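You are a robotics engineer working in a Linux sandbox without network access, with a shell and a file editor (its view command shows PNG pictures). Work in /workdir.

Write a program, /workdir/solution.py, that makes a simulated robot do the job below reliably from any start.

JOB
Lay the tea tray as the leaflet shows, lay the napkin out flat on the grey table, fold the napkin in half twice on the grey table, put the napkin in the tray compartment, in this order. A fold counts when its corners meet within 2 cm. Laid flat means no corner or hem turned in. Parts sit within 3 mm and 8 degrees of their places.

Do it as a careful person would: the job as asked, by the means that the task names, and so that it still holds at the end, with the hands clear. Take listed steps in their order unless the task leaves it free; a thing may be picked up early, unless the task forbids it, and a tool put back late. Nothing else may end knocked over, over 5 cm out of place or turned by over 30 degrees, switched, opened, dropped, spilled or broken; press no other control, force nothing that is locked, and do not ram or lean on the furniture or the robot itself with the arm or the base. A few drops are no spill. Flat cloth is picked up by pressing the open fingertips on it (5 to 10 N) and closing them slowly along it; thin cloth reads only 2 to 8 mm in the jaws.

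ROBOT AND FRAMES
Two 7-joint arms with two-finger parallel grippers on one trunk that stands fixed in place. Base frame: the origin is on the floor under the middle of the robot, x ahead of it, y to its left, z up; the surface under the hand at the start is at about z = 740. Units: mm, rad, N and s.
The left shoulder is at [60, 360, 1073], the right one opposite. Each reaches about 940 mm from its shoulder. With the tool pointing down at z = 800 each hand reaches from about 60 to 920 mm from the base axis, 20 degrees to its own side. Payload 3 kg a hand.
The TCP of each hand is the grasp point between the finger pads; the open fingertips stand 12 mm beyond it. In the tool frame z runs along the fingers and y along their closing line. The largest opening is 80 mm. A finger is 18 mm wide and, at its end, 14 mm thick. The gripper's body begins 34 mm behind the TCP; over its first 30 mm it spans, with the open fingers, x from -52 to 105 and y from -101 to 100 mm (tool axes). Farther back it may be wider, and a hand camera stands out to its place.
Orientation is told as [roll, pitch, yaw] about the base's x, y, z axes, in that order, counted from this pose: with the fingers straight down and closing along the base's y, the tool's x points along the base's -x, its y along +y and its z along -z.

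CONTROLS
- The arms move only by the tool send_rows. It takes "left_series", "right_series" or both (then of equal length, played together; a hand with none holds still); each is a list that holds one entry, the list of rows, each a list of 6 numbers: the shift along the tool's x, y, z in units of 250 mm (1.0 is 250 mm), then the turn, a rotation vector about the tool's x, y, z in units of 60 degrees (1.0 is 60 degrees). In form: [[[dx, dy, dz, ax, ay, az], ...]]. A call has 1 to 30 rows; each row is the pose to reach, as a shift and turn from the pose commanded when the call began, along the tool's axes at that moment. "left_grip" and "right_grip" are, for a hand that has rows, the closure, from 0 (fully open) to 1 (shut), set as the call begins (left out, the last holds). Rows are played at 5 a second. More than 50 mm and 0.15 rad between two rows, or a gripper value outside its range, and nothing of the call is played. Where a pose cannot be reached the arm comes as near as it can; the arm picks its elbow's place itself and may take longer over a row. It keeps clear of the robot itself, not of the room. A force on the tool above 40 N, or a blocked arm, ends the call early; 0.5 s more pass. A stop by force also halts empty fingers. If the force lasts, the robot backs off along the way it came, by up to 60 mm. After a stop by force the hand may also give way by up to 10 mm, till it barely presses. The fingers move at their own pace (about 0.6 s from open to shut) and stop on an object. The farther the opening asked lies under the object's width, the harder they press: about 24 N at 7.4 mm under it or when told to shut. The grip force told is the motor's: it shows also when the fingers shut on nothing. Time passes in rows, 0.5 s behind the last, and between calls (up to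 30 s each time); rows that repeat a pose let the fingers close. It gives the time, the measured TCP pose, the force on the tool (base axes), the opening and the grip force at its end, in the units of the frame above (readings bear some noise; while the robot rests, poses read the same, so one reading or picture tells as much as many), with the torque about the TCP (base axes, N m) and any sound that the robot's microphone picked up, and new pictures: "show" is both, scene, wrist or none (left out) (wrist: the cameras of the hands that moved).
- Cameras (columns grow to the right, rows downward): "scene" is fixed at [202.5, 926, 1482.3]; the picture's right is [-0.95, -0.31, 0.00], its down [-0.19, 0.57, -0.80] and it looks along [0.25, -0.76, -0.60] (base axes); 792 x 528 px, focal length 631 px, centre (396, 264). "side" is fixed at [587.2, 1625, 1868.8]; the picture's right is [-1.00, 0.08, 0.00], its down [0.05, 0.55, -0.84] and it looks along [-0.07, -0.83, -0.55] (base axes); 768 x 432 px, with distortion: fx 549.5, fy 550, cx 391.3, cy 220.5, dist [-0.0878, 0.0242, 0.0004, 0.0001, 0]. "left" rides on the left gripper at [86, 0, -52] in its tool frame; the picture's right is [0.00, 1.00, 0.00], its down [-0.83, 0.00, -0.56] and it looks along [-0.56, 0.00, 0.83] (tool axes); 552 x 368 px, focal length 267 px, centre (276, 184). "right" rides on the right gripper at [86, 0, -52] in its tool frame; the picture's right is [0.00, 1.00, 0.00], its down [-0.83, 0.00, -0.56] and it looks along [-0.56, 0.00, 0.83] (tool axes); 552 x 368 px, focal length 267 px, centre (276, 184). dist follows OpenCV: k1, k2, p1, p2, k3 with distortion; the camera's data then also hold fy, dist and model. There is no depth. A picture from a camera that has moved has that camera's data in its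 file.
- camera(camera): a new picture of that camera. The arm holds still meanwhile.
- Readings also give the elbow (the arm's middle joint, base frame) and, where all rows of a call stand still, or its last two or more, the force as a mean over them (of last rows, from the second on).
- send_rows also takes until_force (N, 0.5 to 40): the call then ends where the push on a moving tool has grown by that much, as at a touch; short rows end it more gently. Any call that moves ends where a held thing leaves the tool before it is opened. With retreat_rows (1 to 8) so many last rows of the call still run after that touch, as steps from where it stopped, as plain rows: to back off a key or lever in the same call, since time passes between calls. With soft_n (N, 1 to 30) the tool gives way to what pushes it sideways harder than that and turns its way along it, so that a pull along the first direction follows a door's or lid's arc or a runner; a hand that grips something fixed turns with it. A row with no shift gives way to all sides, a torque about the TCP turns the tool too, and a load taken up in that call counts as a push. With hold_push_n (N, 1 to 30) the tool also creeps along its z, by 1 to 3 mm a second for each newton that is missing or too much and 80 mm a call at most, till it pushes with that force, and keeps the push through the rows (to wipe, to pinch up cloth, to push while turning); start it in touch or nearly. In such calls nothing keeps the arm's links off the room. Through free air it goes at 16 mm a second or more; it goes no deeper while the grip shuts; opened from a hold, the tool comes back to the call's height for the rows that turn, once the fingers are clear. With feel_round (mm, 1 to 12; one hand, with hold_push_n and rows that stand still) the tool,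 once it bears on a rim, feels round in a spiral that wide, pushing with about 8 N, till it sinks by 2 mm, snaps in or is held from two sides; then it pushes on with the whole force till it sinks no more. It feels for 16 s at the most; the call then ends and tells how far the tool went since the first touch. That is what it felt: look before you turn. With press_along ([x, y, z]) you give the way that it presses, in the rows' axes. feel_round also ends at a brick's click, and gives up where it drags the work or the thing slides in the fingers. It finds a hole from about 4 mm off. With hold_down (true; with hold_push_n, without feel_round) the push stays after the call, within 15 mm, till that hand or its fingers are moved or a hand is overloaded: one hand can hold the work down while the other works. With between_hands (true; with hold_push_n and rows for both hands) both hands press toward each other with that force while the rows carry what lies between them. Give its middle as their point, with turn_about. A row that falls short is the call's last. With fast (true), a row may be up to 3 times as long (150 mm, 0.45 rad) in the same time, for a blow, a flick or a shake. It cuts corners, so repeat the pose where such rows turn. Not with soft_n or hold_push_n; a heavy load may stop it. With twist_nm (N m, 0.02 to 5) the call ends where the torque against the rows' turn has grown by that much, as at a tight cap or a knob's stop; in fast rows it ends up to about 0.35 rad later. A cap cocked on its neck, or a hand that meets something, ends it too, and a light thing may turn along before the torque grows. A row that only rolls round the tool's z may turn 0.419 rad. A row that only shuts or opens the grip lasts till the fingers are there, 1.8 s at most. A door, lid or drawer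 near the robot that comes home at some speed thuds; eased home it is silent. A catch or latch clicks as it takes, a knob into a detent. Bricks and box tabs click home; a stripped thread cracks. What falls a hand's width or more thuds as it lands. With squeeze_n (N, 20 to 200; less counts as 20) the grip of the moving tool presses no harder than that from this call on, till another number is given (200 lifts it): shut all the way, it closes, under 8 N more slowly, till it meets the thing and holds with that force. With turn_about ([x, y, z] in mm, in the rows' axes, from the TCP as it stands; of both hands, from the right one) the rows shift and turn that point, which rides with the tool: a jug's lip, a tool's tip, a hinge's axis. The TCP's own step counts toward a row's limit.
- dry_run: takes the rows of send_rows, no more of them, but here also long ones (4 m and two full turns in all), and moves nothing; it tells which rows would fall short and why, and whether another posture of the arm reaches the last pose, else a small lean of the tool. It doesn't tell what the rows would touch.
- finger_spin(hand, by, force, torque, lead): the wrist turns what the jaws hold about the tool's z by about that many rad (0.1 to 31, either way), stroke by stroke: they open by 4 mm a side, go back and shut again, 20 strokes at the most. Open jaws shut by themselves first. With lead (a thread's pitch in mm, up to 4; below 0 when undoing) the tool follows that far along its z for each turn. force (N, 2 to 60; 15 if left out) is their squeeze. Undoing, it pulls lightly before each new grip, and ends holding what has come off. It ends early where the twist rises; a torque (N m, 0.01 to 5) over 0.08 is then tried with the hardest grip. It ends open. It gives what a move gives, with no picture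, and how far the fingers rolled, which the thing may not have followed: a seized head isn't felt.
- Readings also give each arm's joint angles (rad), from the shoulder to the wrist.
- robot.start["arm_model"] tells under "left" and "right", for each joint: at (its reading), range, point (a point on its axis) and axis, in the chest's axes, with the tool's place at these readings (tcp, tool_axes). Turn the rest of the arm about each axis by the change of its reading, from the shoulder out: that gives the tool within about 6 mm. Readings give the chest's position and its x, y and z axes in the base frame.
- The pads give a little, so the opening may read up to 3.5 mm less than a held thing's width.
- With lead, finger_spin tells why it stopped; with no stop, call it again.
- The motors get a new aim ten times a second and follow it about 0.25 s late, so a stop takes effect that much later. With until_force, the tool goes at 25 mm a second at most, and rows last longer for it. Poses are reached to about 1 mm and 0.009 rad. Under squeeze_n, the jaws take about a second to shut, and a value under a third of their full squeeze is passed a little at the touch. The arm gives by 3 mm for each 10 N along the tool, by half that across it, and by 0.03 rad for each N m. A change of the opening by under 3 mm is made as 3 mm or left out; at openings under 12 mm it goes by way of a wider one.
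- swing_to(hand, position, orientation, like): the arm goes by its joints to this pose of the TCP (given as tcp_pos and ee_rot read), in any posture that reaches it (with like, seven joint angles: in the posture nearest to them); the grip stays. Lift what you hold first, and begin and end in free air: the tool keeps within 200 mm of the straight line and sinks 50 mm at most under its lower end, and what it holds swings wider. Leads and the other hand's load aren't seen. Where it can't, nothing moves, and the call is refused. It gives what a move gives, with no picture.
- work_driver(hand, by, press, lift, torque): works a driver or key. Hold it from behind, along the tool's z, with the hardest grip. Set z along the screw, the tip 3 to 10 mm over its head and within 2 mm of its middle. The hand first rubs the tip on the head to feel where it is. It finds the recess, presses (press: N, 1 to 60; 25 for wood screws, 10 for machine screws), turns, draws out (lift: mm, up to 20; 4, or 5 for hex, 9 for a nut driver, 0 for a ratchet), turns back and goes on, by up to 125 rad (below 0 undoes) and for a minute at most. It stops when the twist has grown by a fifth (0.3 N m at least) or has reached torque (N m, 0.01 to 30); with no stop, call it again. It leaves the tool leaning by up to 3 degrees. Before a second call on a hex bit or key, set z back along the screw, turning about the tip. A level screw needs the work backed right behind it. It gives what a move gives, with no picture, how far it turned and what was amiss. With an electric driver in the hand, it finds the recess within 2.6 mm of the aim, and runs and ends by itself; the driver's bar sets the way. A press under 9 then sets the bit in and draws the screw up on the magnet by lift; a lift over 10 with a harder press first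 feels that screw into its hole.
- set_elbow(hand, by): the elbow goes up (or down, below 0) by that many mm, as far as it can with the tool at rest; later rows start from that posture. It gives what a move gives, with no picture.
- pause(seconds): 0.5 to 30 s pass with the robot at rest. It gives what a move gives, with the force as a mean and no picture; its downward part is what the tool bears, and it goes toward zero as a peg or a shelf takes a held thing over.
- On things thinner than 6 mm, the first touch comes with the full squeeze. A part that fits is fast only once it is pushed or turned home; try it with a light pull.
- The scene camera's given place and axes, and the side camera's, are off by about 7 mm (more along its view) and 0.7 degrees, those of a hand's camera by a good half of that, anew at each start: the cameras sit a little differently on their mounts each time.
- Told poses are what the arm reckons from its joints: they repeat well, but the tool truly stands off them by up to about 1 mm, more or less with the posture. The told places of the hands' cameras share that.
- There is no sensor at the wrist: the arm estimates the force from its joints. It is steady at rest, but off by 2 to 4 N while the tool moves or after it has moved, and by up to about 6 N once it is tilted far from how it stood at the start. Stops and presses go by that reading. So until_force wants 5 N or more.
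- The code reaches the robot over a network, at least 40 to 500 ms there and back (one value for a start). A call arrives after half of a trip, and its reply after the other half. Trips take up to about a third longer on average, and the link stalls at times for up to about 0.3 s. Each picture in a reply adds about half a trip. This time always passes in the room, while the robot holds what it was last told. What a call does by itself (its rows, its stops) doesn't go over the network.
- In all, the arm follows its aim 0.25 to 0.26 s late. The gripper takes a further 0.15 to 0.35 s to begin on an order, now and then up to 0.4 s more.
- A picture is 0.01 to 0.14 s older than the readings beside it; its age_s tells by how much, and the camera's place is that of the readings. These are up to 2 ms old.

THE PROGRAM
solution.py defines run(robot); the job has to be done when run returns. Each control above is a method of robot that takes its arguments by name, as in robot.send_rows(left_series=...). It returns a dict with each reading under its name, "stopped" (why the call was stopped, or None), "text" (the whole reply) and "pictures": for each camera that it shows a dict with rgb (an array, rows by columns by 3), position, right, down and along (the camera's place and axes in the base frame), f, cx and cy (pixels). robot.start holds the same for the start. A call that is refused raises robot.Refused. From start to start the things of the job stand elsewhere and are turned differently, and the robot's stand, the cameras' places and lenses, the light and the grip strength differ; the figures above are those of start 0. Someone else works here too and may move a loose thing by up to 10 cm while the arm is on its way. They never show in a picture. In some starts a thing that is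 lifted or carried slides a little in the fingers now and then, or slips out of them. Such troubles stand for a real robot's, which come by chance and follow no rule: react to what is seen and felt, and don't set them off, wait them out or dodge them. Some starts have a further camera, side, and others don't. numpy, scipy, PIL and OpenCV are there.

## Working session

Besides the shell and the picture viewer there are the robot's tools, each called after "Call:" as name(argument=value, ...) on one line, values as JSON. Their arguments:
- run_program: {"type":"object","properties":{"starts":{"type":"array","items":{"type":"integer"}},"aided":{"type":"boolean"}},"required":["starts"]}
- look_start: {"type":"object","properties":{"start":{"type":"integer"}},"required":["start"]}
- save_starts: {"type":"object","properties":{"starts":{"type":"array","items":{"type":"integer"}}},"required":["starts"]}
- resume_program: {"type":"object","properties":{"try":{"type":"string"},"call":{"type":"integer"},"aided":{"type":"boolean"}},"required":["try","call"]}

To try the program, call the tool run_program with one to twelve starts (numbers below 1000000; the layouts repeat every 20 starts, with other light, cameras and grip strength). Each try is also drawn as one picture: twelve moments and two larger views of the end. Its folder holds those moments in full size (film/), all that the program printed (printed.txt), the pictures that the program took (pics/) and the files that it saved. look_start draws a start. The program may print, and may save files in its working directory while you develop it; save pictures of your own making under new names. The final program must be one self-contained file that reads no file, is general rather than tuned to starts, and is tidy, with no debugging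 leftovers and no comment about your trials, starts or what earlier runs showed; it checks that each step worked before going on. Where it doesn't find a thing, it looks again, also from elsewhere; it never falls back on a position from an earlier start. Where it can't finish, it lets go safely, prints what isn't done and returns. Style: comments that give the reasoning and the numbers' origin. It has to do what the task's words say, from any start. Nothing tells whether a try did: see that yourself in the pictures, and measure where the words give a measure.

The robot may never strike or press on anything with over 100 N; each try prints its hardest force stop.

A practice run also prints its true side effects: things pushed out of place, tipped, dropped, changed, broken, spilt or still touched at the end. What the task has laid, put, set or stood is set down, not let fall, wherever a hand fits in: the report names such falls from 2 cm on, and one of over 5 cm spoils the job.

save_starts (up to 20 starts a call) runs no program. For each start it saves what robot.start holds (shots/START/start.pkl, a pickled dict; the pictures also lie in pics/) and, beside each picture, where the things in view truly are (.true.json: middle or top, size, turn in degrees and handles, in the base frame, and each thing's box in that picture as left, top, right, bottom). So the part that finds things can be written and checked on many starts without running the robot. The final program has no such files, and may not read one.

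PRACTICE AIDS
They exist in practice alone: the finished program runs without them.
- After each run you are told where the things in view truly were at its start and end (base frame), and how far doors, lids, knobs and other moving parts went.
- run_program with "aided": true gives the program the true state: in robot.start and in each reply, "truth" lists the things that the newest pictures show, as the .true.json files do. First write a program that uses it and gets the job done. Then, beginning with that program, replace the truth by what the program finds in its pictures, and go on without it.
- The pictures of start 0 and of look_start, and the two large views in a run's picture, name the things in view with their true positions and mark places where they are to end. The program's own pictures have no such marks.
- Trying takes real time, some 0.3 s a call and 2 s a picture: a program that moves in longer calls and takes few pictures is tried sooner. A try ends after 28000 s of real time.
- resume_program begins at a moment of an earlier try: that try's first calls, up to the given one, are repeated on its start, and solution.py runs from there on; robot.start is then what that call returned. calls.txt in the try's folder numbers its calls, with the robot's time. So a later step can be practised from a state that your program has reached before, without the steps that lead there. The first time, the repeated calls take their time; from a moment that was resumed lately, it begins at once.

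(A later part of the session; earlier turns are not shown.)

```bash
cd /workdir && sed -n 1,330p src/cloth.py
```

```text
# ---------------------------------------------------------------- handling the napkin

# What a hand is to do on the table: touch `spot` with one of `yaws`, then go through `offsets`, turned by `twists`.
Task = namedtuple("Task", "spot yaws offsets twists")
PINCH_OPENING = 43.0
GATHERS, GRIP_AT = ((43, 29), (64, 30)), 11
ANY_YAW = np.radians(np.arange(0, 360, 30))
LOOKS = 36
SKEW = 8.0  # the most that the diagonals may differ: folded, the corners miss each other by half of that
# Hanging cloth is laid down through these points (ahead, height). They keep the hand 135 mm, half the
# napkin less what is in the fingers, from where the hem lands, so that the cloth is always drawn and never pushed.
FIRST_LANDING = [(-140, 165), (-80, 105), (40, 55), (70, 15)]
SWEEP = [(101, 11), (114, 4), (122, 1)]  # then the rear fingers lay the standing crease over
# Four plies land more evenly if they are trailed for longer, but that needs more room.
SECOND_LANDINGS = [(-190, 170), (-170, 135), (-20, 110), (80, 50), (105, 15)], [(-190, 170), (-85, 105), (20, 50), (45, 15)]
# In the compartment the hand ends by going back, which lays the short flap beyond the pinch out forward.
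STOWING = [(-50, 230), (-35, 85), (33, 45), (48, 30), (35, 16), (23, 8)]
BITE = 58  # half the largest opening, a finger, and 4 mm of cloth beyond it
# A tucked edge is led through these points (inward, height): up till a flap of 40 mm hangs free, down so that it trails, and back.
PEELING = vec((0, 0), (0, 30), (15, 75), (68, 34), (98, 18), (0, 12))
SQUEEZED = 138  # the folded napkin's length while its plies are pushed home; it springs back from that
PUSH, FIRM = 8.0, 15.0  # the task gives 5 to 10 N; to draw a fold evenly, each of the two fingertips needs that much
ARMS_APART = 28.0  # nearer than this, the robot stops its arms
PRESS_FROM = 345.0  # with the hand or the wrist nearer to the shoulder, a pressing arm bounces


def touching(spot, yaw, lean):
    """The tool's pose at which the fingertips just touch cloth on the table at `spot`."""
    R = attitude(yaw, lean)
    return drawn_back(Pose(at(spot, TABLE + 1.6 + 9 * abs(R[2, 0])), R), TIP)


def hovering(hand, point, yaw, lean):
    """The same raised by the point's z; the higher it is, the more the hand may lean to stay within reach."""
    outward = unit((point - SHOULDER[hand])[:2])
    poses = [shifted(touching(point, yaw, lean + more * outward), point[2] * UP)
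             for more in (0, -0.15, 0.15, -0.3, 0.3, -0.45) if abs(more) <= abs(point[2]) / 300]
    return next((pose for pose in poses if comfort(hand, pose) > 0.15), poses[0])


def fingertips(pose):
    return drawn_back(pose, -TIP).p[:2]


def swung(arm, angle):
    """How far the end of a level arm moves as the arm turns."""
    return at((np.cos(angle) - 1) * arm + np.sin(angle) * across(arm), 0)


def stroke(spot, shift, yaws=ANY_YAW, twist=0.0, height=0.0):
    return Task(spot, yaws, at(np.linspace(0 * shift, shift, 4), height), np.linspace(0, twist, 4))


def quarter_turn(spot, middle, sense):
    """Round `middle`, by way of the table's front: there the napkin's corners have room to swing out."""
    angles = np.linspace(0, sense * np.pi / 2, 7)
    return Task(spot, ANY_YAW, vec(*(swung(spot - middle, angle) - vec(50 * np.sin(2 * abs(angle)), 0, 0) for angle in angles)), angles)


def facing(way):
    """The two yaws at which the fingers close across `way`."""
    return bearing(way) + vec(0, np.pi)


def hoist(spots, lead, twist, goal, landing, rise=165):
    """Tasks that lift cloth held at `spots`, turn it by `twist` on the way to `goal`, and lay it down there.

    lead: the way, before that turn, in which the hands go as they lay it down.
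    """
    middle, way = spots.mean(0), heading(bearing(lead) + twist)
    down = [goal - at(middle, TABLE) + at(ahead * way, height) for ahead, height in landing]
    offsets = vec(0 * UP, 30 * UP, *np.linspace(rise * UP, down[0], 4), *down[1:])
    turns = twist * np.clip((np.arange(len(offsets)) - 2) / 3, 0, 1)
    return [Task(spot, facing(across(lead)), offsets + [swung(spot - middle, angle) for angle in turns], turns) for spot in spots]


class Cloth:
    def __init__(self, room):
        self.room = room
        self.place = self.board_home = None
        self.apart = ARMS_APART  # for the second fold
        self.doubts = {}  # by the number of folds: what was not found as exact as the task asks

    def choose_place(self, with_board=True):
        """Chooses a clear square for the napkin, not too near either shoulder nor too far, and gives the room round it."""
        room, middles = self.room, self.room.chart.points[::2, ::2].reshape(-1, 2)
        hems = middles[:, None] + np.vstack([np.linspace(*ends, 22) for _, _, ends in sides(vec(1, 1) * NAPKIN / 2)])[:, :2]
        things = [(room.tray, TRAY_HALF), (room.leaflet, LEAFLET_HALF)] + with_board * [(room.board, BOARD_HALF)]
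        margin = np.min([outside(*thing, hems) for thing in things] + [-outside(room.table, TABLE_HALF, hems)], (0, 2))
        reach = norm(hems[:, :, None] - vec(*SHOULDER.values())[:, :2])
        best = np.argmax(np.minimum(margin, 25) + 0.1 * np.minimum(margin, 50) - 0.02 * reach.max((1, 2))
                         + 0.2 * np.minimum(reach.min((1, 2)), PRESS_FROM) - np.maximum(reach.max((1, 2)), 1000))
        self.place = middles[best]
        dbg("PLACE", self.place, margin[best])
        return margin[best]

    def look(self):
        """The napkin from four places: what stands up hides something else from each."""
        room, views = self.room, []
        for x in (self.place[0] - 180, min(self.place[0] + 50, 560)):
            ahead = self.place[0] + 40 - x  # aimed beyond the middle, which puts the fingers beyond the far hem
            poses = {hand: max((eye_pose(at(self.place + vec(40, aside * SIDE[hand]), TABLE), np.hypot(ahead, 370), tilt=np.arctan2(ahead, 370))
                                for aside in (175, 205, 235)), key=lambda pose: min(comfort(hand, pose), 0.2)) for hand in HANDS}
            room.move({hand: [pose, pose] for hand, pose in poses.items()}) if views else self.go(poses, 80)
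            views += [room.look(hand) for hand in HANDS]
        sheet = Sheet(views, self.place)
        dbg(seen(sheet))
        return sheet

    def go(self, goals, opening):
        """Both hands through free air, in the order that keeps the arms farthest apart; one may have to step aside first."""
        room = self.room
        goals = {hand: goals.get(hand, LOOKOUT[hand]) for hand in HANDS}

        def crowding(legs):
            poses, total = {hand: room.pose(hand) for hand in HANDS}, 0
            for hand, goal in legs:
                for poses[hand] in between(hand, poses[hand], goal, (0.2, 0.4, 0.6, 0.8)):
                    total += 10 + max(100 - arm_gap(poses, 80), 0) ** 2
                poses[hand] = goal
            return total

        plans = [[*aside, (hand, goals[hand]), (other, goals[other])]
                 for hand, other in OTHER.items() for aside in ([], [(other, LOOKOUT[other])])]
        for hand, goal in min(plans, key=crowding):
            room.go(hand, goal, opening=opening)

    def postures(self, hand, task, opening, lean, obstacles):
        """The ways in which a hand can do a task, each with its merit: upright and at ease is best."""
        pitches = vec(0, 0.13, -0.13, 0.28, -0.28, -0.36, 0.5)  # farther back, the camera meets the table
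        for yaw, pitch in itertools.product(task.yaws, pitches[abs(pitches) <= lean]):
            path = [hovering(hand, at(task.spot, 0) + offset, angle, pitch * heading(angle))
                    for offset, angle in zip(task.offsets, yaw + task.twists)]
            pressing = [drawn_back(pose, back).p for pose, offset in zip(path, task.offsets) if not offset[2] for back in (0, 170)]
            if any(norm((point - SHOULDER[hand])[:2]) < PRESS_FROM for point in pressing):
                continue
            ease = min(comfort(hand, pose) for pose in path + [shifted(path[k], 137 * UP) for k in (0, -1)])
            if ease > 0 and (room := min(clearance(pose, opening, obstacles) for pose in path)) > 6:
                yield min(ease, 0.7) + min(room, 20) / 20 - 4 * pitch ** 2 - 0.05 * yaw_and_lean(hand, path[1])[2], path

    def stance(self, tasks, opening, leans=(0.5, 0.5), apart=ARMS_APART, mind_board=True):
        """For one or two tasks, the hands that do them and their paths; None if the arms cannot.

        leans: how far the left and the right hand may lean.
        """
        plans, obstacles = [], self.room.obstacles("napkin")
        if mind_board:
            obstacles = np.vstack([obstacles, apply(self.room.board, at(grid(BOARD_HALF, 8), BOARD_TOP))])
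        for hands in itertools.permutations(HANDS, len(tasks)):
            options = [list(self.postures(hand, task, opening, leans[HANDS.index(hand)], obstacles)) for hand, task in zip(hands, tasks)]
            if len(tasks) == 1:
                plans += [(merit, {hands[0]: path}) for merit, path in sorted(options[0], key=first)[-8:]
                          if all(arm_gap({**LOOKOUT, hands[0]: pose}, opening) > apart for pose in path)]
            elif all(options):
                # Camera and wrist turn away from the other hand, by more and more till the arms are clear.
                aways = [at(unit(way * unit(tasks[0].spot - tasks[1].spot) + vec(0, 0.7 * SIDE[hand])), 0) for hand, way in zip(hands, (1, -1))]
                for urges in itertools.product((0.2, 1.2, 2.6, 12), repeat=2):
                    chosen = [max(own, key=lambda option: option[0] + away @ option[1][1].R @ vec(0.2, 0, -urge))
                              for own, away, urge in zip(options, aways, urges)]
                    paths = {hand: path for hand, (_, path) in zip(hands, chosen)}
                    gap = min(arm_gap(dict(zip(hands, poses)), opening) for poses in zip(*paths.values()))
                    crossed = max(right.p[1] - left.p[1] for left, right in zip(paths[LEFT], paths[RIGHT]))
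                    if gap > apart and crossed < 170:  # farther crossed, the forearms meet
                        plans.append((sum(map(first, chosen)) + min(gap, 60) / 100, paths))
        return best_of(plans) if plans else None

    def approach(self, paths, opening):
        """To 4 mm above the start of the paths; the fingers get a second to set themselves."""
        self.go({hand: shifted(path[0], 85 * UP) for hand, path in paths.items()}, None)
        if not self.room.move({hand: [shifted(path[0], z * UP) for z in (85, 85, 85, 25, 4)] for hand, path in paths.items()}, opening=opening):
            raise Failed("the hands do not get down to the napkin")

    def press(self, paths, push):
        room = self.room
        room.move({hand: shifted(path[0], -2 * UP) for hand, path in paths.items()}, step=2)
        if max(room.force(hand)[2] for hand in paths) > 25:  # 2 mm into the table make 6 N
            raise Failed("something is in the way of the hand")
        for _ in range(3):
            room.rest(paths, 3, hold_push_n=push)
            if all(room.force(hand)[2] > push - 2.5 for hand in paths):
                break

    def gather(self, paths, opening, push):
        for _ in range(3):  # a bounce of the arm halts the fingers part of the way
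            self.press(paths, push)
            if self.room.rest(paths, 2, opening=opening, hold_push_n=push):
                break

    def pinch(self, paths, opening, push=PUSH):
        self.approach(paths, opening)
        self.gather(paths, 0, push)

    def pinch_double(self, paths):
        """Takes up two plies, one within the other. Shut at one go, the fingers would crumple the lower ply or lose it."""
        room = self.room
        for wide, narrow in GATHERS:  # the first stroke creases both plies, the second raises the crease
            room.rest(paths, 3, opening=wide)
            self.gather(paths, narrow, FIRM)
            room.move({hand: [shifted(room.pose(hand), z * UP) for z in (2, 4, 6, 9, 14)] for hand in paths})
        room.move({hand: [shifted(path[0], GRIP_AT * UP)] * 2 for hand, path in paths.items()})
        room.rest(paths, 4, opening=0)

    def rise(self):
        """Slowly off the cloth, so that the arm does not spring aside as it is relieved."""
        room = self.room
        if low := {hand: room.pose(hand) for hand in HANDS if room.pose(hand).p[2] < TABLE + 80}:
            room.move({hand: [shifted(pose, z * UP) for z in (1, 2, 3, 4, 6, 15, 45, 90)] for hand, pose in low.items()})

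    def attempt(self, action, *arguments):
        """An action whose outcome the next look will tell."""
        try:
            action(*arguments)
        except Failed as failure:
            dbg("FAILED", failure)
            pass
        self.rise()

    def withdraw(self):
        if self.room.board:  # without the survey, the hands have not left the free air
            self.rise()
            self.go({}, 80)

    # ------------------------------------------------------------ making room

    def clear_tray(self):
        """Draws the heap aside if part of it lies on the tray, in the way of the tea set."""
        tray = self.room.tray
        self.choose_place(with_board=False)
        for _ in range(4):
            sheet = self.look()
            gaps = outside(tray, TRAY_HALF, sheet.outline)
            dbg("CLEAR", gaps.min())
            spots = sheet.chart.points[(sheet.depth > 12) & (outside(tray, TRAY_HALF, sheet.chart.points) > 40)]
            if gaps.min() > 0 or not len(spots):
                return
            spot = spots[norm(spots - sheet.outline[gaps.argmin()]).argmin()]
            if paths := self.stance([stroke(spot, (45 - gaps.min()) * unit(self.place - tray.p[:2]))], 0):
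                self.attempt(self.drag, paths, 0)

    def make_room(self):
        """Pushes the emptied board aside if the napkin, with a finger's width round it, has no room otherwise."""
        if self.choose_place() < 20:
            self.choose_place(with_board=False)
            board = self.board_home = self.room.board
            way = board.R[:, 1] * np.sign(board.R[:2, 1] @ (board.p[:2] - self.place))
            square = self.place + grid(vec(1, 1) * NAPKIN / 2, 10)[:, :2]
            self.push_board(board.p + way * next(
                (by for by in range(10, 140, 5) if outside(shifted(board, by * way), BOARD_HALF, square).min() > 30), 140))

    def push_board(self, goal):
        """By the middle of a long side, with the fingers far apart so that it does not turn."""
        room, board = self.room, self.room.board
        way = board.R[:2, 1] * np.sign(board.R[:, 1] @ (goal - board.p))
        start, end = (point[:2] - (BOARD_HALF[1] + 9 + gap) * way for point, gap in ((board.p, 10), (goal, 0)))
        if paths := self.stance([stroke(start, end - start, facing(way), height=1)], 80, mind_board=False):
            [(hand, path)] = paths.items()
            self.approach(paths, 80)
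            room.move({hand: [path[0], path[-1]]}, step=5, until_force=15)
            expected = shifted(board, at(way * ((fingertips(room.pose(hand)) - start) @ way - 10), 0))
            room.shift([hand], at(-5 * way, 0))
            self.rise()
            room.board = fit(room.look_round(hand, expected.p, 270), expected, board_edges, LEVEL, (9, 6, 3))
            dbg("BOARD", goal, expected.p, off("board", room.board))

    def return_board(self):
        for _ in range(3):
            if not self.board_home or norm(self.room.board.p - self.board_home.p) < 15:
                return
            self.push_board(self.board_home.p)
        if norm(self.room.board.p - self.board_home.p) > 45:  # the task allows 50
            raise Failed("the board is not back in its place")

    # ------------------------------------------------------------ laying it flat

    def slide(self, paths, step):
        """Slides the cloth under the fingertips, which grip it far better than the table does."""
        room = self.room
        for slower in (1, 2, 3, 3):  # an arm that digs in is stopped, and goes on from there
            if room.move({hand: [Pose(at(pose.p, room.pose(hand).p[2]), pose.R) for pose in path] for hand, path in paths.items()},
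                         step / slower, hold_push_n=6) or not room.reading["stopped"]:
                return
            passed = min(np.argmin([norm(pose.p - room.pose(hand).p) for pose in path]) for hand, path in paths.items())
            paths = {hand: path[passed + 1:] or path[-1:] for hand, path in paths.items()}

    def drag(self, paths, opening):
        self.approach(paths, opening)
        self.press(paths, 6)
        self.slide({hand: path[1:] for hand, path in paths.items()}, 12)

    def scrape(self, paths, opening):
        """Over the table's edge, where a flap drops from under the cloth, and back, which opens it."""
        [path] = paths.values()
        self.drag(paths, opening)
        self.room.rest(paths, 4, hold_push_n=6)
        self.slide({hand: [shifted(path[-1], vec(40, 0, 0))] for hand in paths}, 6)
        # Pushed any farther the cloth would crumple, so it is towed the rest of the way by its far part.
        way = (path[0].p - path[-1].p)[:2] - vec(30, 0)
        tows = (self.stance([stroke(fingertips(path[-1]) + vec(ahead, 0), way, yaws)], opening)
                for yaws in (facing(way), ANY_YAW) for ahead in (230, 195, 160))
        if tow := next(filter(None, tows), None):
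            self.rise()
            self.drag(tow, opening)

    def skim(self, paths, opening):
        """Strokes outward just above the cloth, which catches only what stands up from it."""
        self.approach(paths, opening)
        self.room.move({hand: [path[0], path[0], path[-1]] for hand, path in paths.items()}, step=6)

    def tweak(self, paths, opening):
        """Pinches up a ridge across a fold, which makes a small flap spring out, and spreads the ridge again."""
        self.pinch(paths, opening)
        self.room.move({hand: [shifted(path[0], z * UP) for z in (25, 25, 4, 1, -1)] for hand, path in paths.items()}, step=10)
        self.room.rest(paths, 3, opening=opening)

    def unfurl(self, paths, opening):
        """Peels a folded edge back till the flap beneath it lies outward, and brings the edge back low."""
        self.pinch(paths, opening)
        self.carry({hand: path[:-1] for hand, path in paths.items()}, opening)
        dbg(pic(self.room, max(paths), 'peel'))
        self.room.move({hand: path[-1] for hand, path in paths.items()}, step=15)
        self.smooth({hand: path[0] for hand, path in paths.items()}, opening)

    def pulls(self, sheet):
        """Ways to pull one or two corners toward their places: see spread()."""
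        tips, inward, sure = map(np.array, zip(*sheet.handles))
        wanted = self.place + DIAGONALS * NAPKIN / 2 - tips
        # A corner is pulled outward, to within 50 degrees: dragged more sideways, it goes under the rest.
        outward = bearing(tips - sheet.middle)
```

```bash
cd /workdir && sed -n 331,620p src/cloth.py; cat src/job.py
```

```text
        ways = heading(outward + np.clip(wrap(bearing(wanted) - outward), -0.9, 0.9))
        buried = sure * np.maximum(165 - norm(tips - sheet.middle), 0)  # close to the heap, it would be covered next
        steps = ways * np.clip(np.sum(wanted * ways, 1), buried, 100)[:, None]
        for which in [*itertools.combinations(range(4), 1), *itertools.combinations(range(4), 2)]:
            which = list(which)
            for share in (1, 0.5):
                shifts, gain = np.zeros((4, 2)), 0
                shifts[which] = share * steps[which]
                if len(which) == 2:
                    (a, b), (new_a, new_b) = tips[which], (tips + shifts)[which]
                    now, then, along = norm(b - a), norm(new_b - new_a), unit(new_b - new_a)
                    # Less cloth lies between corners that are only folds, and a taut diagonal draws up a ridge.
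                    doubt = np.sum(1 - sure[which])
                    full = NAPKIN * 2 ** 0.5 - 10 - 35 * doubt if which[1] - which[0] == 2 else NAPKIN + 6 - 20 * doubt
                    span = min(max(then, now + 30), now + 150, max(full, now))
                    slack = abs(span - then) / 2
                    slide = np.clip((wanted - shifts)[which].mean(0) @ along, -slack, slack)
                    shifts[which] += along * (slide + vec(-0.5, 0.5) * (span - then))[:, None]
                    gain = span - now
                gain += 0.3 * np.sum(norm(wanted) - norm(wanted - shifts)) + 5 * share * buried[which].sum()
                new = tips + shifts
                twists = wrap(bearing(unit(np.roll(new, 1, 0) - new) + unit(np.roll(new, -1, 0) - new)) - bearing(inward))
                twists = np.clip(twists, -norm(shifts) / 70, norm(shifts) / 70)
                yield gain, self.drag, tuple(which), [stroke(sheet.foothold(tips[k]), shifts[k], twist=twists[k]) for k in which], 0

    def tows(self, sheet):
        """Ways to draw it back from the table's edge by its far part: see spread()."""
        far, way = sheet.tips[[0, 3]], vec(np.clip(self.place[0] + NAPKIN / 2 - sheet.outline[:, 0].max(), 20, 200), 0)
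        for inset in (0, 0.25, 0.5):
            spots = far + inset * (sheet.middle - far)
            for held in (spots, [spots.mean(0)]):
                yield 50 + 5 * way[0] + len(held) - inset, self.drag, "tow", [stroke(sheet.foothold(spot), way) for spot in held], 0

    def remedies(self, sheet, flaws, stalled):
        """Ways to mend the worst flaw of each corner and side: see spread().

        Pictures hardly tell a pleat from a flap on top or one beneath, so the remedies for all three take turns.
        """
        table = self.room.table
        if abs(sheet.skew) > SKEW:
            ends = sheet.tips[int(sheet.skew > 0)::2]
            for inset in (20, 60, 100):
                yield min(abs(sheet.skew), 20) - inset / 100, self.drag, "square", [
                    stroke(sheet.foothold(end - inset * way), way * min(abs(sheet.skew) / 4 + 3, 14))
                    for end, way in zip(ends, unit(ends - ends[::-1]))], 0
        for part in range(8):
            own = [flaw for flaw in flaws if round(bearing(flaw.spot - sheet.middle) / (np.pi / 4)) % 8 == part]
            if not own:
                continue
            most = max(flaw.width for flaw in own)
            # Where a pleat is deepest it may cover the hem, and the finger would pin it; then its shallower end has to do.
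            for share, depth in ((1, 12), (0.65, 3), (0.35, 3)) if most > 5 else ():
                _, width, spot, outward = min(own, key=lambda flaw: abs(flaw.width - share * most))
                ends = spot, spot - (NAPKIN - width) * outward
                yield 10 * share + most / 2, self.drag, ("pleat", abs(outward).argmax(), share), [
                    stroke(sheet.foothold(end, depth), way * outward * np.clip(width / 2 + 5, 5, 25)) for end, way in zip(ends, (1, -1))], 0
            hem, _, spot, outward = max(own, key=first)
            way = unit(spot - sheet.middle)
            # A hem turned in by a whole pitch looks right, but the corners at its ends do not.
            sure = max(corner.sure for corner, diagonal in zip(sheet.handles, DIAGONALS) if diagonal @ heading(part * np.pi / 4) > 0.5)
            hem = max(hem, (1 - sure) * min(most, 40) * (stalled > 2))
            if hem <= 7:
                continue
            yield 15 + hem / 2, self.skim, part, [stroke(sheet.foothold(spot - 40 * outward), 70 * outward, facing(outward), height=3)], 0
            yield 8 + hem / 2, self.tweak, part, [stroke(sheet.foothold(spot, 28), 0 * way, facing(way))], PINCH_OPENING
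            if most > 15:
                _, _, edge, normal = max(own, key=lambda flaw: flaw.width)
                yield hem / 2 + min(most, 40) / 3, self.unfurl, part, [Task(
                    sheet.foothold(edge, 28), facing(across(normal)), PEELING @ vec(at(-normal, 0), UP), np.zeros(len(PEELING)))], PINCH_OPENING
            if way[0] < -0.55:
                grip = vec(spot[0] + 65, 0.3 * spot[1] + 0.7 * sheet.middle[1])
                to_edge = local(table, at(grip, TABLE))[0] + TABLE_HALF[0]
                yield 25 + hem / 2, self.scrape, part, [stroke(grip, vec(15 - to_edge, 0), facing(vec(1, 0)))], 80
            elif sheet.spread > 0.78:
                sense = np.sign(way[1])
                for radii in ((160, -160), (130, -160), (160, -130), (130, -130), (95, -130), (130, -95), (0,)):
                    yield min(stalled, 10) * hem / 6, self.drag, "turn", [
                        quarter_turn(sheet.middle + radius * heading(sense * np.pi / 4), sheet.middle, sense) for radius in radii], 60

    def spread(self):
        """Does the most promising thing, looks again, and so on till the napkin lies flat in its place.

        A choice is: its gain (about the mm of cloth it may win), its action, what it is aimed at, its tasks and the opening.
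        """
        tried, best, stalled = Counter(), 0, 0
        self.doubts = {}
        for left in reversed(range(LOOKS)):
            sheet = self.look()
            flaws = list(sheet.flaws())
            dbg("FLAWS", [(int(f.hem), int(f.width), *f.spot.astype(int).tolist()) for f in sorted(flaws, key=lambda f: -max(f[:2]))[:12:4]], len(flaws))
            astray = norm(self.place + DIAGONALS * NAPKIN / 2 - sheet.tips).max()
            dbg("STATE skew", sheet.skew, "astray", astray, "stalled", stalled)
            # A hem that only curls up cannot be pressed flat, and takes up to 10 mm; one that is turned in takes 13 or more.
            missing = max((max(flaw.hem, flaw.width - 2) for flaw in flaws), default=0)
            if sheet.spread > 0.98 and missing <= min(7 + stalled / 2, 10.5):
                if astray < 30 + stalled and abs(sheet.skew) < SKEW + 3 * tried[self.drag, "square"]:
                    return sheet
            if not left:
                break
            better = sheet.spread > best + 0.015
            best, stalled = max(sheet.spread, best), max(stalled + 1 - max(sheet.spread - best, 0) / 0.02, 0)
            choices = [(gain * 0.85 ** min(stalled, 6), *rest) for gain, *rest in self.pulls(sheet)]
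            if outside(self.room.table, TABLE_HALF, sheet.outline).max() > -4:  # what hangs down cannot be judged
                choices += self.tows(sheet)
            elif sheet.spread > max(0.8 - 0.04 * stalled, 0.6):
                choices += self.remedies(sheet, flaws, stalled)
            # What has been tried yields to the other choices for a while, and for longer if it has not helped.
            tried = Counter({key: count * (0.6 if key[0] == self.drag and better else 0.9) for key, count in tried.items()})
            for gain, action, aim, tasks, opening in sorted(choices, key=lambda choice: -choice[0] * 0.35 ** tried[choice[1:3]]):
                if paths := self.stance(tasks, opening):
                    break
                dbg("  nostance", action.__name__, aim, gain)
            else:
                break
            dbg("DO", action.__name__, aim, gain, list(paths), [(t.spot.round().tolist(), t.offsets[-1, :2].round().tolist()) for t in tasks])
            tried[action, aim] += 1.4
            self.attempt(action, paths, opening)
        if sheet.spread < 0.95:
            raise Failed("the napkin does not lie flat")
        self.doubts[0] = "a hem of the napkin stayed turned in"
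        return sheet

    # ------------------------------------------------------------ folding

    def carry(self, paths, opening):
        """Takes the pinched cloth along the paths; if a hand has missed it, puts it back as it was."""
        room = self.room
        room.move({hand: path[1] for hand, path in paths.items()}, step=15)
        if min(room.width(hand) for hand in paths) < 0.8:
            self.smooth({hand: path[0] for hand, path in paths.items()}, opening)
            raise Failed("the fingers have missed the napkin")
        dbg(pic(room, max(paths), 'lift'))
        room.move({hand: path[2] for hand, path in paths.items()}, step=20)
        dbg(pic(room, max(paths), 'hang'))
        if not room.move({hand: path[3:] for hand, path in paths.items()}, step=20):
            room.move({hand: path[-1] for hand, path in paths.items()}, step=20, until_force=10)

    def smooth(self, poses, opening):
        """Undoes a pinch: the fingers press the cloth down and spread it as they open."""
        self.room.move({hand: [shifted(pose, z * UP) for z in (8, 6, 4, 2, 0)] for hand, pose in poses.items()}, step=15)
        self.room.rest(poses, 4, hold_push_n=FIRM)
        self.room.rest(poses, 6, opening=opening, hold_push_n=FIRM)

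    def first_fold(self, sheet):
        """Lifts the cloth by the ends of the fold, so that its halves hang together, and lays it down trailing.

        The hands work close together only side by side, so for the second fold the cloth is turned as it hangs.
        """
        line = sheet.mirror_line(2)
        lead, insets = across(line[1] - line[0]), (0, 35, 70)
        # Beside the tea set or under its shoulder a hand has to move in from the hem.
        for a, b, twist, back, aside in itertools.product(insets, insets, (-1.1, -1.16, -0.9), (20, 55), (40, 15, 60, -10)):
            # A little nearer than its place, or its far end would meet the leaflet, but not under the left shoulder.
            goal = vec(max(self.place[0] - back, 465), self.place[1] - aside)
            # For the next fold the right hand will stand up to 72 mm behind the goal, and the left wrist 145 mm ahead of it.
            way = heading(bearing(lead) + twist)
            right, wrist = touching(goal - 72 * way, bearing(way), (0, 0)), goal + 145 * way
            if clearance(right, 64, self.room.obstacles("napkin")) < 6 or norm(wrist - SHOULDER[LEFT][:2]) < PRESS_FROM:
                continue
            if paths := self.stance(hoist(line[[a, -1 - b]], lead, twist, at(goal, TABLE), FIRST_LANDING + SWEEP), PINCH_OPENING):
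                break
        else:
            raise Failed("the hands cannot get at the fold")
        dbg("FOLD 1 lean", [round(norm(yaw_and_lean(h, paths[h][0])[1]), 2) for h in HANDS], twist, a, b, back, aside)
        self.pinch(paths, PINCH_OPENING, FIRM)
        dbg(shut(self.room, paths, line[0], lead))
        self.carry({hand: path[:-len(SWEEP)] for hand, path in paths.items()}, PINCH_OPENING)
        dbg(setattr(SPY, 'lead', heading(bearing(lead) + twist)))
        self.room.rest(paths, 2, opening=30)
        self.room.move({hand: path[-len(SWEEP):] + path[-1:] for hand, path in paths.items()}, step=5)
        # Between the hands the crease may still stand, just where the next pinch comes.
        middle = np.mean([fingertips(path[-1]) for path in paths.values()], 0)
        if paths := self.stance([stroke(middle - 100 * way, 90 * way, facing(way), height=3)], 30):
            self.rise()
            self.skim(paths, 30)

    def plan_second(self, ends):
        """Paths for the second fold. The right hand is at the open hems, where a leaning finger may miss the lower ply."""
        lead = across(unit(ends[1] - ends[0]))
        twist = wrap(bearing(-self.room.leaflet.R[:, 0]) - bearing(lead))
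        for lean, landing, aside, back in itertools.product((0, 0.13, 0.28), SECOND_LANDINGS, (50, 0), (20, 50)):
            goal = vec(max(self.place[0] - back, 440), self.place[1] - np.clip(self.place[1], -aside, aside), TABLE)
            if paths := self.stance(hoist(ends + lead, lead, twist, goal, landing), GATHERS[-1][0], (0.5, lean), self.apart):
                return paths
        return None

    def second_fold(self, sheet):
        """As the first, and laid down toward the robot, which leaves the napkin's four corners at the far right."""
        room, edges = self.room, np.roll(sheet.tips, -1, 0) - sheet.tips
        line = sheet.fold_line(np.argmax(edges[:, 0] * norm(edges)))
        if not (paths := self.plan_second(line[[0, -1]])):
            raise Failed("the hands cannot get at the fold")
        dbg("FOLD 2 lean", [round(norm(yaw_and_lean(h, paths[h][0])[1]), 2) for h in HANDS], "len", len(line))
        try:
            self.approach(paths, PINCH_OPENING)
        except Failed:
            self.apart = arm_gap({hand: path[0] for hand, path in paths.items()}, PINCH_OPENING) + 8
            raise
        self.pinch_double(paths)
        dbg(shut(self.room, paths, line[0], across(line[1] - line[0])))
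        self.carry(paths, GATHERS[-1][0])
        dbg(setattr(SPY, 'lead', -room.leaflet.R[:2, 0]))
        dbg(pic(room, RIGHT, 'down'))
        room.rest(paths, 3, opening=60)
        self.rise()
        self.knock_up(self.look())

    def knock_up(self, sheet):
        """The inner plies come out longer. One hand backs the spine while the other pushes them home."""
        room, (spine, way), (tail, _) = self.room, sheet.side(vec(-1, 0)), sheet.side(vec(1, 0))
        if sheet.excess(2) == np.inf:
            return
        for aside in (42, 12):  # by preference toward the open hems, where the corners are
            tasks = [stroke(start + aside * across(way), end - start, facing(way))
                     for start, end in ((spine + 19 * way, spine + 9 * way), (tail - 19 * way, spine - (SQUEEZED + 9) * way))]
            if paths := self.stance(tasks, 30):
                break
        else:
            dbg("KNOCK nostance")
            return
        dbg("KNOCK", aside, [round(norm(yaw_and_lean(h, paths[h][0])[1]), 2) for h in paths], norm(spine - tail))
        self.approach(paths, 30)
        room.move({hand: shifted(path[0], -3 * UP) for hand, path in paths.items()}, step=1.5)
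        room.rest(paths, 3)
        # The fingers have to pass just clear of the table; the arm gives by 0.3 mm for each newton.
        levels = {hand: room.pose(hand).p[2] + 0.3 * (room.force(hand)[2] - 2.5) for hand in paths}
        room.move({hand: [Pose(at(path[k].p, levels[hand]), path[k].R) for k in (0, -1, -1, 0)] for hand, path in paths.items()}, step=3)

    def stow(self, sheet):
        """Takes it by a ridge beside the first crease, which leaves the four corners as they are, and lays it in trailing."""
        room, (crease, lead) = self.room, sheet.side(vec(0, 1))
        for twist in sorted(wrap(bearing(room.tray.R[:, 0]) + np.arange(4) * np.pi / 2 - bearing(lead)), key=abs):
            tasks = hoist((crease - BITE * lead)[None], lead, twist, apply(room.tray, COMPARTMENT), STOWING, STOWING[0][1])
            if paths := self.stance(tasks, 80, (0.13, 0.13)):
                break
        else:
            raise Failed("no hand gets from the napkin to the compartment")
        dbg("STOW", twist, list(paths))
        [(hand, path)], way = paths.items(), heading(bearing(lead) + twist)
        down = shifted(path[-1], -STOWING[-1][1] * UP)
        self.pinch(paths, 80, FIRM)
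        self.carry({hand: path[:-1]}, 80)
        dbg(setattr(SPY, 'lead', heading(bearing(SPY.lead) + twist)))
        self.smooth({hand: down}, 80)
        dbg(pic(room, hand, 'xopen'))
        self.rise()
        # If the flap has slipped from under its finger, half the ridge still stands: astride it, the fingers open once more.
        sheet = self.look_in_tray()
        ahead = (sheet.outline - fingertips(down))[abs((sheet.outline - fingertips(down)) @ across(way)) < 10] @ way
        if len(ahead) and 110 < np.ptp(ahead) < 148:
            astride = shifted(down, at((ahead.max() - 40) * way, 2))
            self.approach({hand: [astride]}, 46)
            self.smooth({hand: astride}, 80)
            dbg(pic(room, hand, 'xagain'))

    def look_in_tray(self):
        middle = apply(self.room.tray, COMPARTMENT)
        self.go({}, 80)
        sheet = Sheet(self.room.look_round(RIGHT, middle, 250), middle[:2], middle[2])
        dbg(seen(sheet, 2), 'SIZE', sheet.size)
        return sheet

    def stowed(self):
        room, middle = self.room, apply(self.room.tray, COMPARTMENT)
        try:
            sheet = self.look_in_tray()
        except Failed:
            return False
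        beyond = outside(Pose(middle, room.tray.R), COMPARTMENT_HALF, np.vstack([sheet.middle, sheet.outline]))
        if beyond[0] < 0 and (beyond.max() > 2 * TRAY_WALL or sheet.excess(2) > 20):
            self.doubts[3] = "the napkin does not lie neatly in the compartment"
        return beyond[0] < 0

    def fold_and_stow(self):
        """Takes the step that the napkin's shape calls for; if it has lost its shape, it is laid flat anew."""
        steps, folds, sheet = (self.first_fold, self.second_fold, self.stow), 0, None
        for _ in range(8):
            self.attempt(steps[folds], sheet if folds else self.spread())
            if folds == 2 and self.stowed():
                return
            sheet = self.look()
            folds = next((count for count in (folds + 1, folds) if count in FOLDED and sheet.excess(count) < np.inf), 0)
            dbg("SHAPE", folds, sheet.size, sheet.mask.sum() / sheet.size.prod())
            if folds and sheet.excess(folds) > 20:
                self.doubts[folds] = f"the corners of fold {folds} are over 2 cm apart"
        raise Failed(("the napkin is not folded", "the napkin is folded only once", "the napkin is not in the compartment")[folds])


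# ---------------------------------------------------------------- the job


def work(room, tea_set, cloth):
    room.survey()
    room.overview()
    cloth.clear_tray()
    tea_set.lay()
    dbg("STAGE laid", SPY.n)
    cloth.make_room()
    cloth.fold_and_stow()
    tea_set.look_over()


def run(robot):
    room = Room(robot)
    tea_set, cloth = TeaSet(room), Cloth(room)
    # However far the work gets, the hands then set down what they hold, put the board back and get clear.
    for step in (lambda: work(room, tea_set, cloth), tea_set.put_aside, cloth.return_board, cloth.withdraw):
        try:
            step()
        except (Failed, robot.Refused) as failure:
            dbg("GIVEUP", failure)
            print("Not done, nor what comes after it:", failure)
    for doubt in cloth.doubts.values():
        print("Not done exactly:", doubt)
```

```bash
cd /workdir && cat src/core.py; sed -n 1,140p src/see.py
```

```text
import itertools
from collections import Counter, namedtuple

import cv2
import numpy as np
from scipy import ndimage
from scipy.optimize import least_squares
from scipy.spatial import cKDTree
from scipy.spatial.transform import Rotation
from scipy.stats import siegelslopes

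# ---------------------------------------------------------------- geometry

LEFT, RIGHT = HANDS = ("left", "right")
OTHER = {LEFT: RIGHT, RIGHT: LEFT}
SIDE = {LEFT: 1.0, RIGHT: -1.0}
UP = np.array([0.0, 0.0, 1.0])
FINGERS_DOWN = np.diag([-1.0, 1.0, -1.0])  # tool axes at roll = pitch = yaw = 0
TABLE = 740.0  # height of the table top, as told
Pose = namedtuple("Pose", "p R")


class Failed(Exception):
    """A step that cannot be completed; the text says why."""


def vec(*values):
    return np.array(values, float)


def norm(v):
    return np.linalg.norm(v, axis=-1)


def unit(v):
    return v / np.maximum(norm(v), 1e-9)[..., None]


def wrap(angle):
    return (angle + np.pi) % (2 * np.pi) - np.pi


def heading(angle):
    return np.stack([np.cos(angle), np.sin(angle)], -1)


def bearing(v):
    return np.arctan2(v[..., 1], v[..., 0])


def across(v):
    """The level vector v turned a quarter turn to its left."""
    return np.stack([-v[..., 1], v[..., 0]], -1)


def at(xy, z):
    xy = np.asarray(xy, float)[..., :2]
    return np.concatenate([xy, np.broadcast_to(z, xy.shape[:-1])[..., None]], -1)


def turn(rotation_vector):
    return Rotation.from_rotvec(rotation_vector).as_matrix()


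def tipped(lean):
    """Rotation that tips the vertical toward `lean`, by the length of `lean` in rad."""
    return turn([-lean[1], lean[0], 0.0])


def lean_of(axis):
    return heading(bearing(axis)) * np.arccos(np.clip(axis[2], -1, 1))


def attitude(yaw, lean=(0.0, 0.0)):
    """Tool axes: fingers down, turned by `yaw`, then the wrist tipped toward `lean`."""
    return tipped(lean) @ turn(yaw * UP) @ FINGERS_DOWN


def shifted(pose, by):
    return Pose(pose.p + by, pose.R)


def drawn_back(pose, by):
    return shifted(pose, -by * pose.R[:, 2])


# ---------------------------------------------------------------- arms

SHOULDER = {hand: vec(60, 360 * SIDE[hand], 1073) for hand in HANDS}
# From arm_model: the wrist lies 207 mm behind the TCP, and the last joint turns
# 2.86 rad either way from a middle that is 0.785 rad inward of the arm's bearing.
WRIST_BACK, YAW_SPAN, YAW_MIDDLE = 207.0, 2.86, 0.785
TIP = 12.0  # fingertips beyond the TCP


def yaw_and_lean(hand, pose):
    """Inverse of attitude(), with the yaw unwrapped into the last joint's range.

    Also gives how far that yaw is from the middle of the range.
    """
    lean = lean_of(-pose.R[:, 2])
    yaw = bearing((tipped(lean).T @ pose.R @ FINGERS_DOWN)[:, 0])
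    wrist = pose.p - WRIST_BACK * pose.R[:, 2]
    middle = bearing(wrist - SHOULDER[hand]) - SIDE[hand] * YAW_MIDDLE
    return middle + wrap(yaw - middle), lean, abs(wrap(yaw - middle))


def wrist_of(hand, pose):
    """Where the forearm ends, and how steeply it runs down to there with the elbow up.

    From arm_model: the upper arm is 327 mm long, the forearm 393 mm, and it ends 88 mm off the tool's axis.
    """
    z, out = pose.R[:, 2], drawn_back(pose, WRIST_BACK).p - SHOULDER[hand]
    radial = unit(at(out, 0))
    wrist = out - 88 * unit(radial - (radial @ z) * z)
    span = np.clip(norm(wrist), 100, 719)
    return SHOULDER[hand] + wrist, np.arccos((span ** 2 + 393 ** 2 - 327 ** 2) / (2 * 393 * span)) - np.arcsin(unit(wrist)[2])


def comfort(hand, pose):
    """How far within the arm's reach a pose is: below 0 it is out of reach, from 1 on easy.

    The elbow's range lets the wrist be 213 to 719 mm from the shoulder. The wrist
    bends back by 0.58 rad from the forearm's end, which is itself bent by 0.21 rad.
    """
    (wrist, slope), z = wrist_of(hand, pose), pose.R[:, 2]
    out = wrist - SHOULDER[hand]
    bend = np.arctan2(-z[2], unit(at(out, 0)) @ z) - slope - 0.21
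    return min((norm(out) - 225) / 60, (700 - norm(out)) / 60, (bend + 0.45) / 0.3,
               (YAW_SPAN - 0.2 - yaw_and_lean(hand, pose)[2]) / 0.6, 1)


def between(hand, a, b, shares):
    """Poses part of the way from a to b, turning the way round that the last joint allows."""
    (yaw_a, lean_a, _), (yaw_b, lean_b, _) = yaw_and_lean(hand, a), yaw_and_lean(hand, b)
    return [Pose(a.p + s * (b.p - a.p), attitude(yaw_a + s * (yaw_b - yaw_a), lean_a + s * (lean_b - lean_a)))
            for s in shares]


def rows_needed(hand, a, b, step):
    (yaw_a, lean_a, _), (yaw_b, lean_b, _) = yaw_and_lean(hand, a), yaw_and_lean(hand, b)
    angle = np.hypot(abs(yaw_b - yaw_a) + 0.4 * norm(lean_b - lean_a), norm(lean_b - lean_a))
    return int(max(norm(b.p - a.p) / step, angle / 0.14)) + 1  # a row may turn 0.15 rad


class Arms:
    """Moves the two hands through poses given in the base frame."""

    def __init__(self, robot):
        self.robot = robot
        self.reading = robot.start

    def pose(self, hand):
        R = Rotation.from_euler("xyz", self.reading[hand + "_ee_rot"]).as_matrix() @ FINGERS_DOWN
        return Pose(vec(*self.reading[hand + "_tcp_pos"]), R)

    def width(self, hand):
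        return self.reading[hand + "_width"]

    def force(self, hand):
        return vec(*self.reading.get(hand + "_mean force", self.reading[hand + "_force"]))

    def series(self, paths):
        arguments = {}
        for hand, path in paths.items():
            now = self.pose(hand)
            arguments[hand + "_series"] = [[
                [*(now.R.T @ (pose.p - now.p) / 250),
                 *(Rotation.from_matrix(now.R.T @ pose.R).as_rotvec() / (np.pi / 3))] for pose in path]]
        return arguments

    def play(self, paths, opening=None, **options):
        """One call of send_rows. True if it was neither stopped nor fell short."""
        arguments = self.series(paths)
        if opening is not None:
            arguments.update({hand + "_grip": float(np.clip(1 - opening / 80, 0, 1)) for hand in paths})
        self.reading = self.robot.send_rows(**arguments, **options)
        return self.reading["stopped"] is None and not any("out of reach" in key for key in self.reading)

    def trace(self, goals, step):
        """Rows through each hand's waypoints; the hands pass their waypoints together."""
        goals = {hand: [goal] if isinstance(goal, Pose) else list(goal) for hand, goal in goals.items()}
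        paths = {hand: [self.pose(hand)] for hand in goals}
        for leg in zip(*goals.values()):
            count = max(rows_needed(hand, paths[hand][-1], goal, step) for hand, goal in zip(goals, leg))
            for hand, goal in zip(goals, leg):
                paths[hand] += between(hand, paths[hand][-1], goal, np.arange(1, count + 1) / count)
        return {hand: path[1:] for hand, path in paths.items()}

    def move(self, goals, step=47.0, opening=None, **options):
        """Straight moves of `step` mm a row (50 allowed), in calls of 30 rows."""
        paths = self.trace(goals, step)
        for start in range(0, len(next(iter(paths.values()))), 30):
            if not self.play({hand: path[start:start + 30] for hand, path in paths.items()}, opening, **options):
                return False
        return True

    def shift(self, hands, by, **options):
        return self.move({hand: shifted(self.pose(hand), by) for hand in hands}, **options)

    def rest(self, hands, rows, **options):
        return self.play({hand: [self.pose(hand)] * rows for hand in hands}, **options)

    def swing(self, hand, goal):
        """By the joints to `goal`, in the posture nearest to the plain one with the elbow up."""
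        azimuth, yaw = bearing(goal.p - SHOULDER[hand]), yaw_and_lean(hand, goal)[0]
        try:
            self.reading = self.robot.swing_to(
                hand=hand, position=goal.p.tolist(),
                like=[-SIDE[hand] * azimuth, 0.3, 0.0, 2.0, 0.0, 0.8, SIDE[hand] * (yaw - azimuth)],
                orientation=Rotation.from_matrix(goal.R @ FINGERS_DOWN).as_euler("xyz").tolist())
        except self.robot.Refused:
            return False
        return self.reading["stopped"] is None


# ---------------------------------------------------------------- pictures

# The hand camera as told: its place in the tool frame, and its right, down and viewing axes.
CAMERA_PITCH = 0.596
CAMERA = Pose(vec(86, 0, -52), turn([0, -CAMERA_PITCH, 0]) @ turn(np.pi / 2 * UP))
LIGHT, DARK, WARM, CLAY, GREEN, ANY = range(6)  # what falls off across an edge; ANY is light, either way


def apply(pose, points):
    return points @ pose.R.T + pose.p


def local(pose, points):
    return (points - pose.p) @ pose.R


def compose(a, b):
    return Pose(apply(a, b.p), a.R @ b.R)


def inverse(pose):
    return Pose(-pose.p @ pose.R, pose.R.T)


def nudged(pose, change):
    """The pose shifted and turned by six numbers along its own axes."""
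    return compose(pose, Pose(change[:3], turn(change[3:])))


def box(*spans):
    return np.array(list(itertools.product(*spans)), float)


def sample(image, pixels, outside=0.0):
    flat = pixels.reshape(-1, 2)[:, ::-1].T
    return ndimage.map_coordinates(image, flat, np.float32, order=1, cval=outside).reshape(pixels.shape[:-1])


def disc(radius):
    return cv2.getStructuringElement(cv2.MORPH_ELLIPSE, (2 * radius + 1,) * 2)


def grown(mask, by):
    operation = cv2.dilate if by > 0 else cv2.erode
    return operation(mask.astype(np.uint8), disc(abs(by))) > 0


def white_balanced(rgb):
    """Takes the colour cast out: the commonest nearly grey colour is the grey table."""
    image = cv2.GaussianBlur(rgb.astype(np.float32), (0, 0), 0.7) + 1
    pixels = image[::4, ::4].reshape(-1, 3)
    tints = np.log(pixels / pixels[:, 1:2])[pixels[:, 1] >= np.percentile(pixels[:, 1], 25)]
    cast = vec(0.04, 0, -0.04)
    for reach in (0.25, 0.12, 0.06):
        near = norm(tints - cast) < reach
        if near.mean() > 0.03:
            cast = np.median(tints[near], 0)
    return image / np.exp(cast).astype(np.float32)


class View:
    """A hand camera's picture, with its colours sorted and its pose corrected by `mount`."""

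    def __init__(self, picture, mount):
        axes = np.column_stack([picture["right"], picture["down"], picture["along"]])
        self.told = Pose(vec(*picture["position"]), Rotation.from_matrix(axes).as_matrix())
        self.picture = picture
        self.tool = compose(self.told, inverse(CAMERA))
        self.camera = nudged(self.told, mount)
        self.focal, self.centre = picture["f"], vec(picture["cx"], picture["cy"]) - 0.5
        r, g, b = cv2.split(white_balanced(picture["rgb"]))
        light = (r + g + b) / 3
        # The dark channel counts the tray's wood as light; the clay channel gives nothing for wood or grey.
        # Colour comes out about half as sharp as light, hence the doubling.
        self.channels = (light, b - 2 * r, 2 * (r - b), 2 * (r - 2.2 * g + 1.2 * b), 2 * (g - r), light)
        self.shape = light.shape
        # Between red (0) and yellow (1), clay lies at 0.2, the tray's wood at 0.44 and the napkin at 0.67.
        self.hue = (g - b) / np.maximum(r - b, 1)
        self.saturation = (r - b) / (r + 12)
        self.greenness = (g - r) / (g + 12)
        self.clear = np.ones(self.shape, bool)

    def project(self, points, camera=None):
        seen = local(camera or self.camera, points)
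        return self.centre + self.focal * seen[..., :2] / np.maximum(seen[..., 2:], 5.0)

    def on_level(self, pixels, z):
        rays = at((pixels - self.centre) / self.focal, 1.0) @ self.camera.R.T
        return self.camera.p + rays * (z - self.camera.p[2]) / np.minimum(rays[..., 2:], -0.02)

    def covered_by(self, points):
        mask, ahead = np.zeros(self.shape, np.uint8), points[local(self.camera, points)[:, 2] > 10]
        if len(ahead):
            cv2.fillConvexPoly(mask, cv2.convexHull(np.round(self.project(ahead)).astype(np.int32)), 1)
        return mask > 0

    def hide(self, points):
        self.clear &= ~grown(self.covered_by(points), 3)

    def hide_fingers(self, opening):
        tip = box((-9.5, 9.5), (0, 14.5), (-6.5, 12))
        shank = np.vstack([box((-9.5, 9.5), (4, 14.5), [-6]), box((-11, 11), (8, 27), (-22, -45))])
        for piece, side in itertools.product((tip, shank), (-1, 1)):
            self.hide(apply(self.tool, (piece + vec(0, opening / 2, 0)) * vec(1, side, 1)))
        return self

    def shows(self, points):
        return sample(self.clear, self.project(points)) > 0.99

    def colour(self, name):
        if name == "green":
            return self.clear & (self.greenness > 0.09)
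        if name == "grey":
            return self.clear & (self.saturation < 0.27) & (self.greenness < 0.07)
        if name == "black":
            surround = cv2.morphologyEx(self.channels[DARK], cv2.MORPH_OPEN, np.ones((201, 201), np.uint8))
            usual = np.percentile(self.channels[DARK], 35)  # glare must not make the table beside it count as black
            return self.colour("grey") & (self.channels[DARK] > 0.6 * np.maximum(surround, usual))
        if name == "steel":
            # Steel mirrors the grey table and shows only by its sharp lights and darks.
            contrast = cv2.morphologyEx(np.log(self.channels[LIGHT]), cv2.MORPH_GRADIENT, disc(3))
            return grown(self.colour("grey"), -5) & (contrast > 0.25)
        low, high, least = {"clay": (-0.2, 0.32, 0.28), "wood": (0.32, 0.55, 0.27), "yellow": (0.55, 0.95, 0.3)}[name]
        tinted = self.clear & (self.hue > low) & (self.hue < high)
        mask = tinted & (self.saturation > least)
        if name == "yellow":  # where two pale stripes cross, the napkin's saturation is down to 0.12
            mask |= tinted & grown(mask, 6) & (self.saturation > np.maximum(0.35 * cv2.dilate(self.saturation, disc(2)), 0.07))
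        return mask


# ---------------------------------------------------------------- fitting models to edges

# Points of a model's edges in its own frame, for each the direction in the picture
# in which its channel falls off, and that channel.
Edges = namedtuple("Edges", "points normals channel")


def edges_of(view, pose, points, tangents, outward, channel):
```

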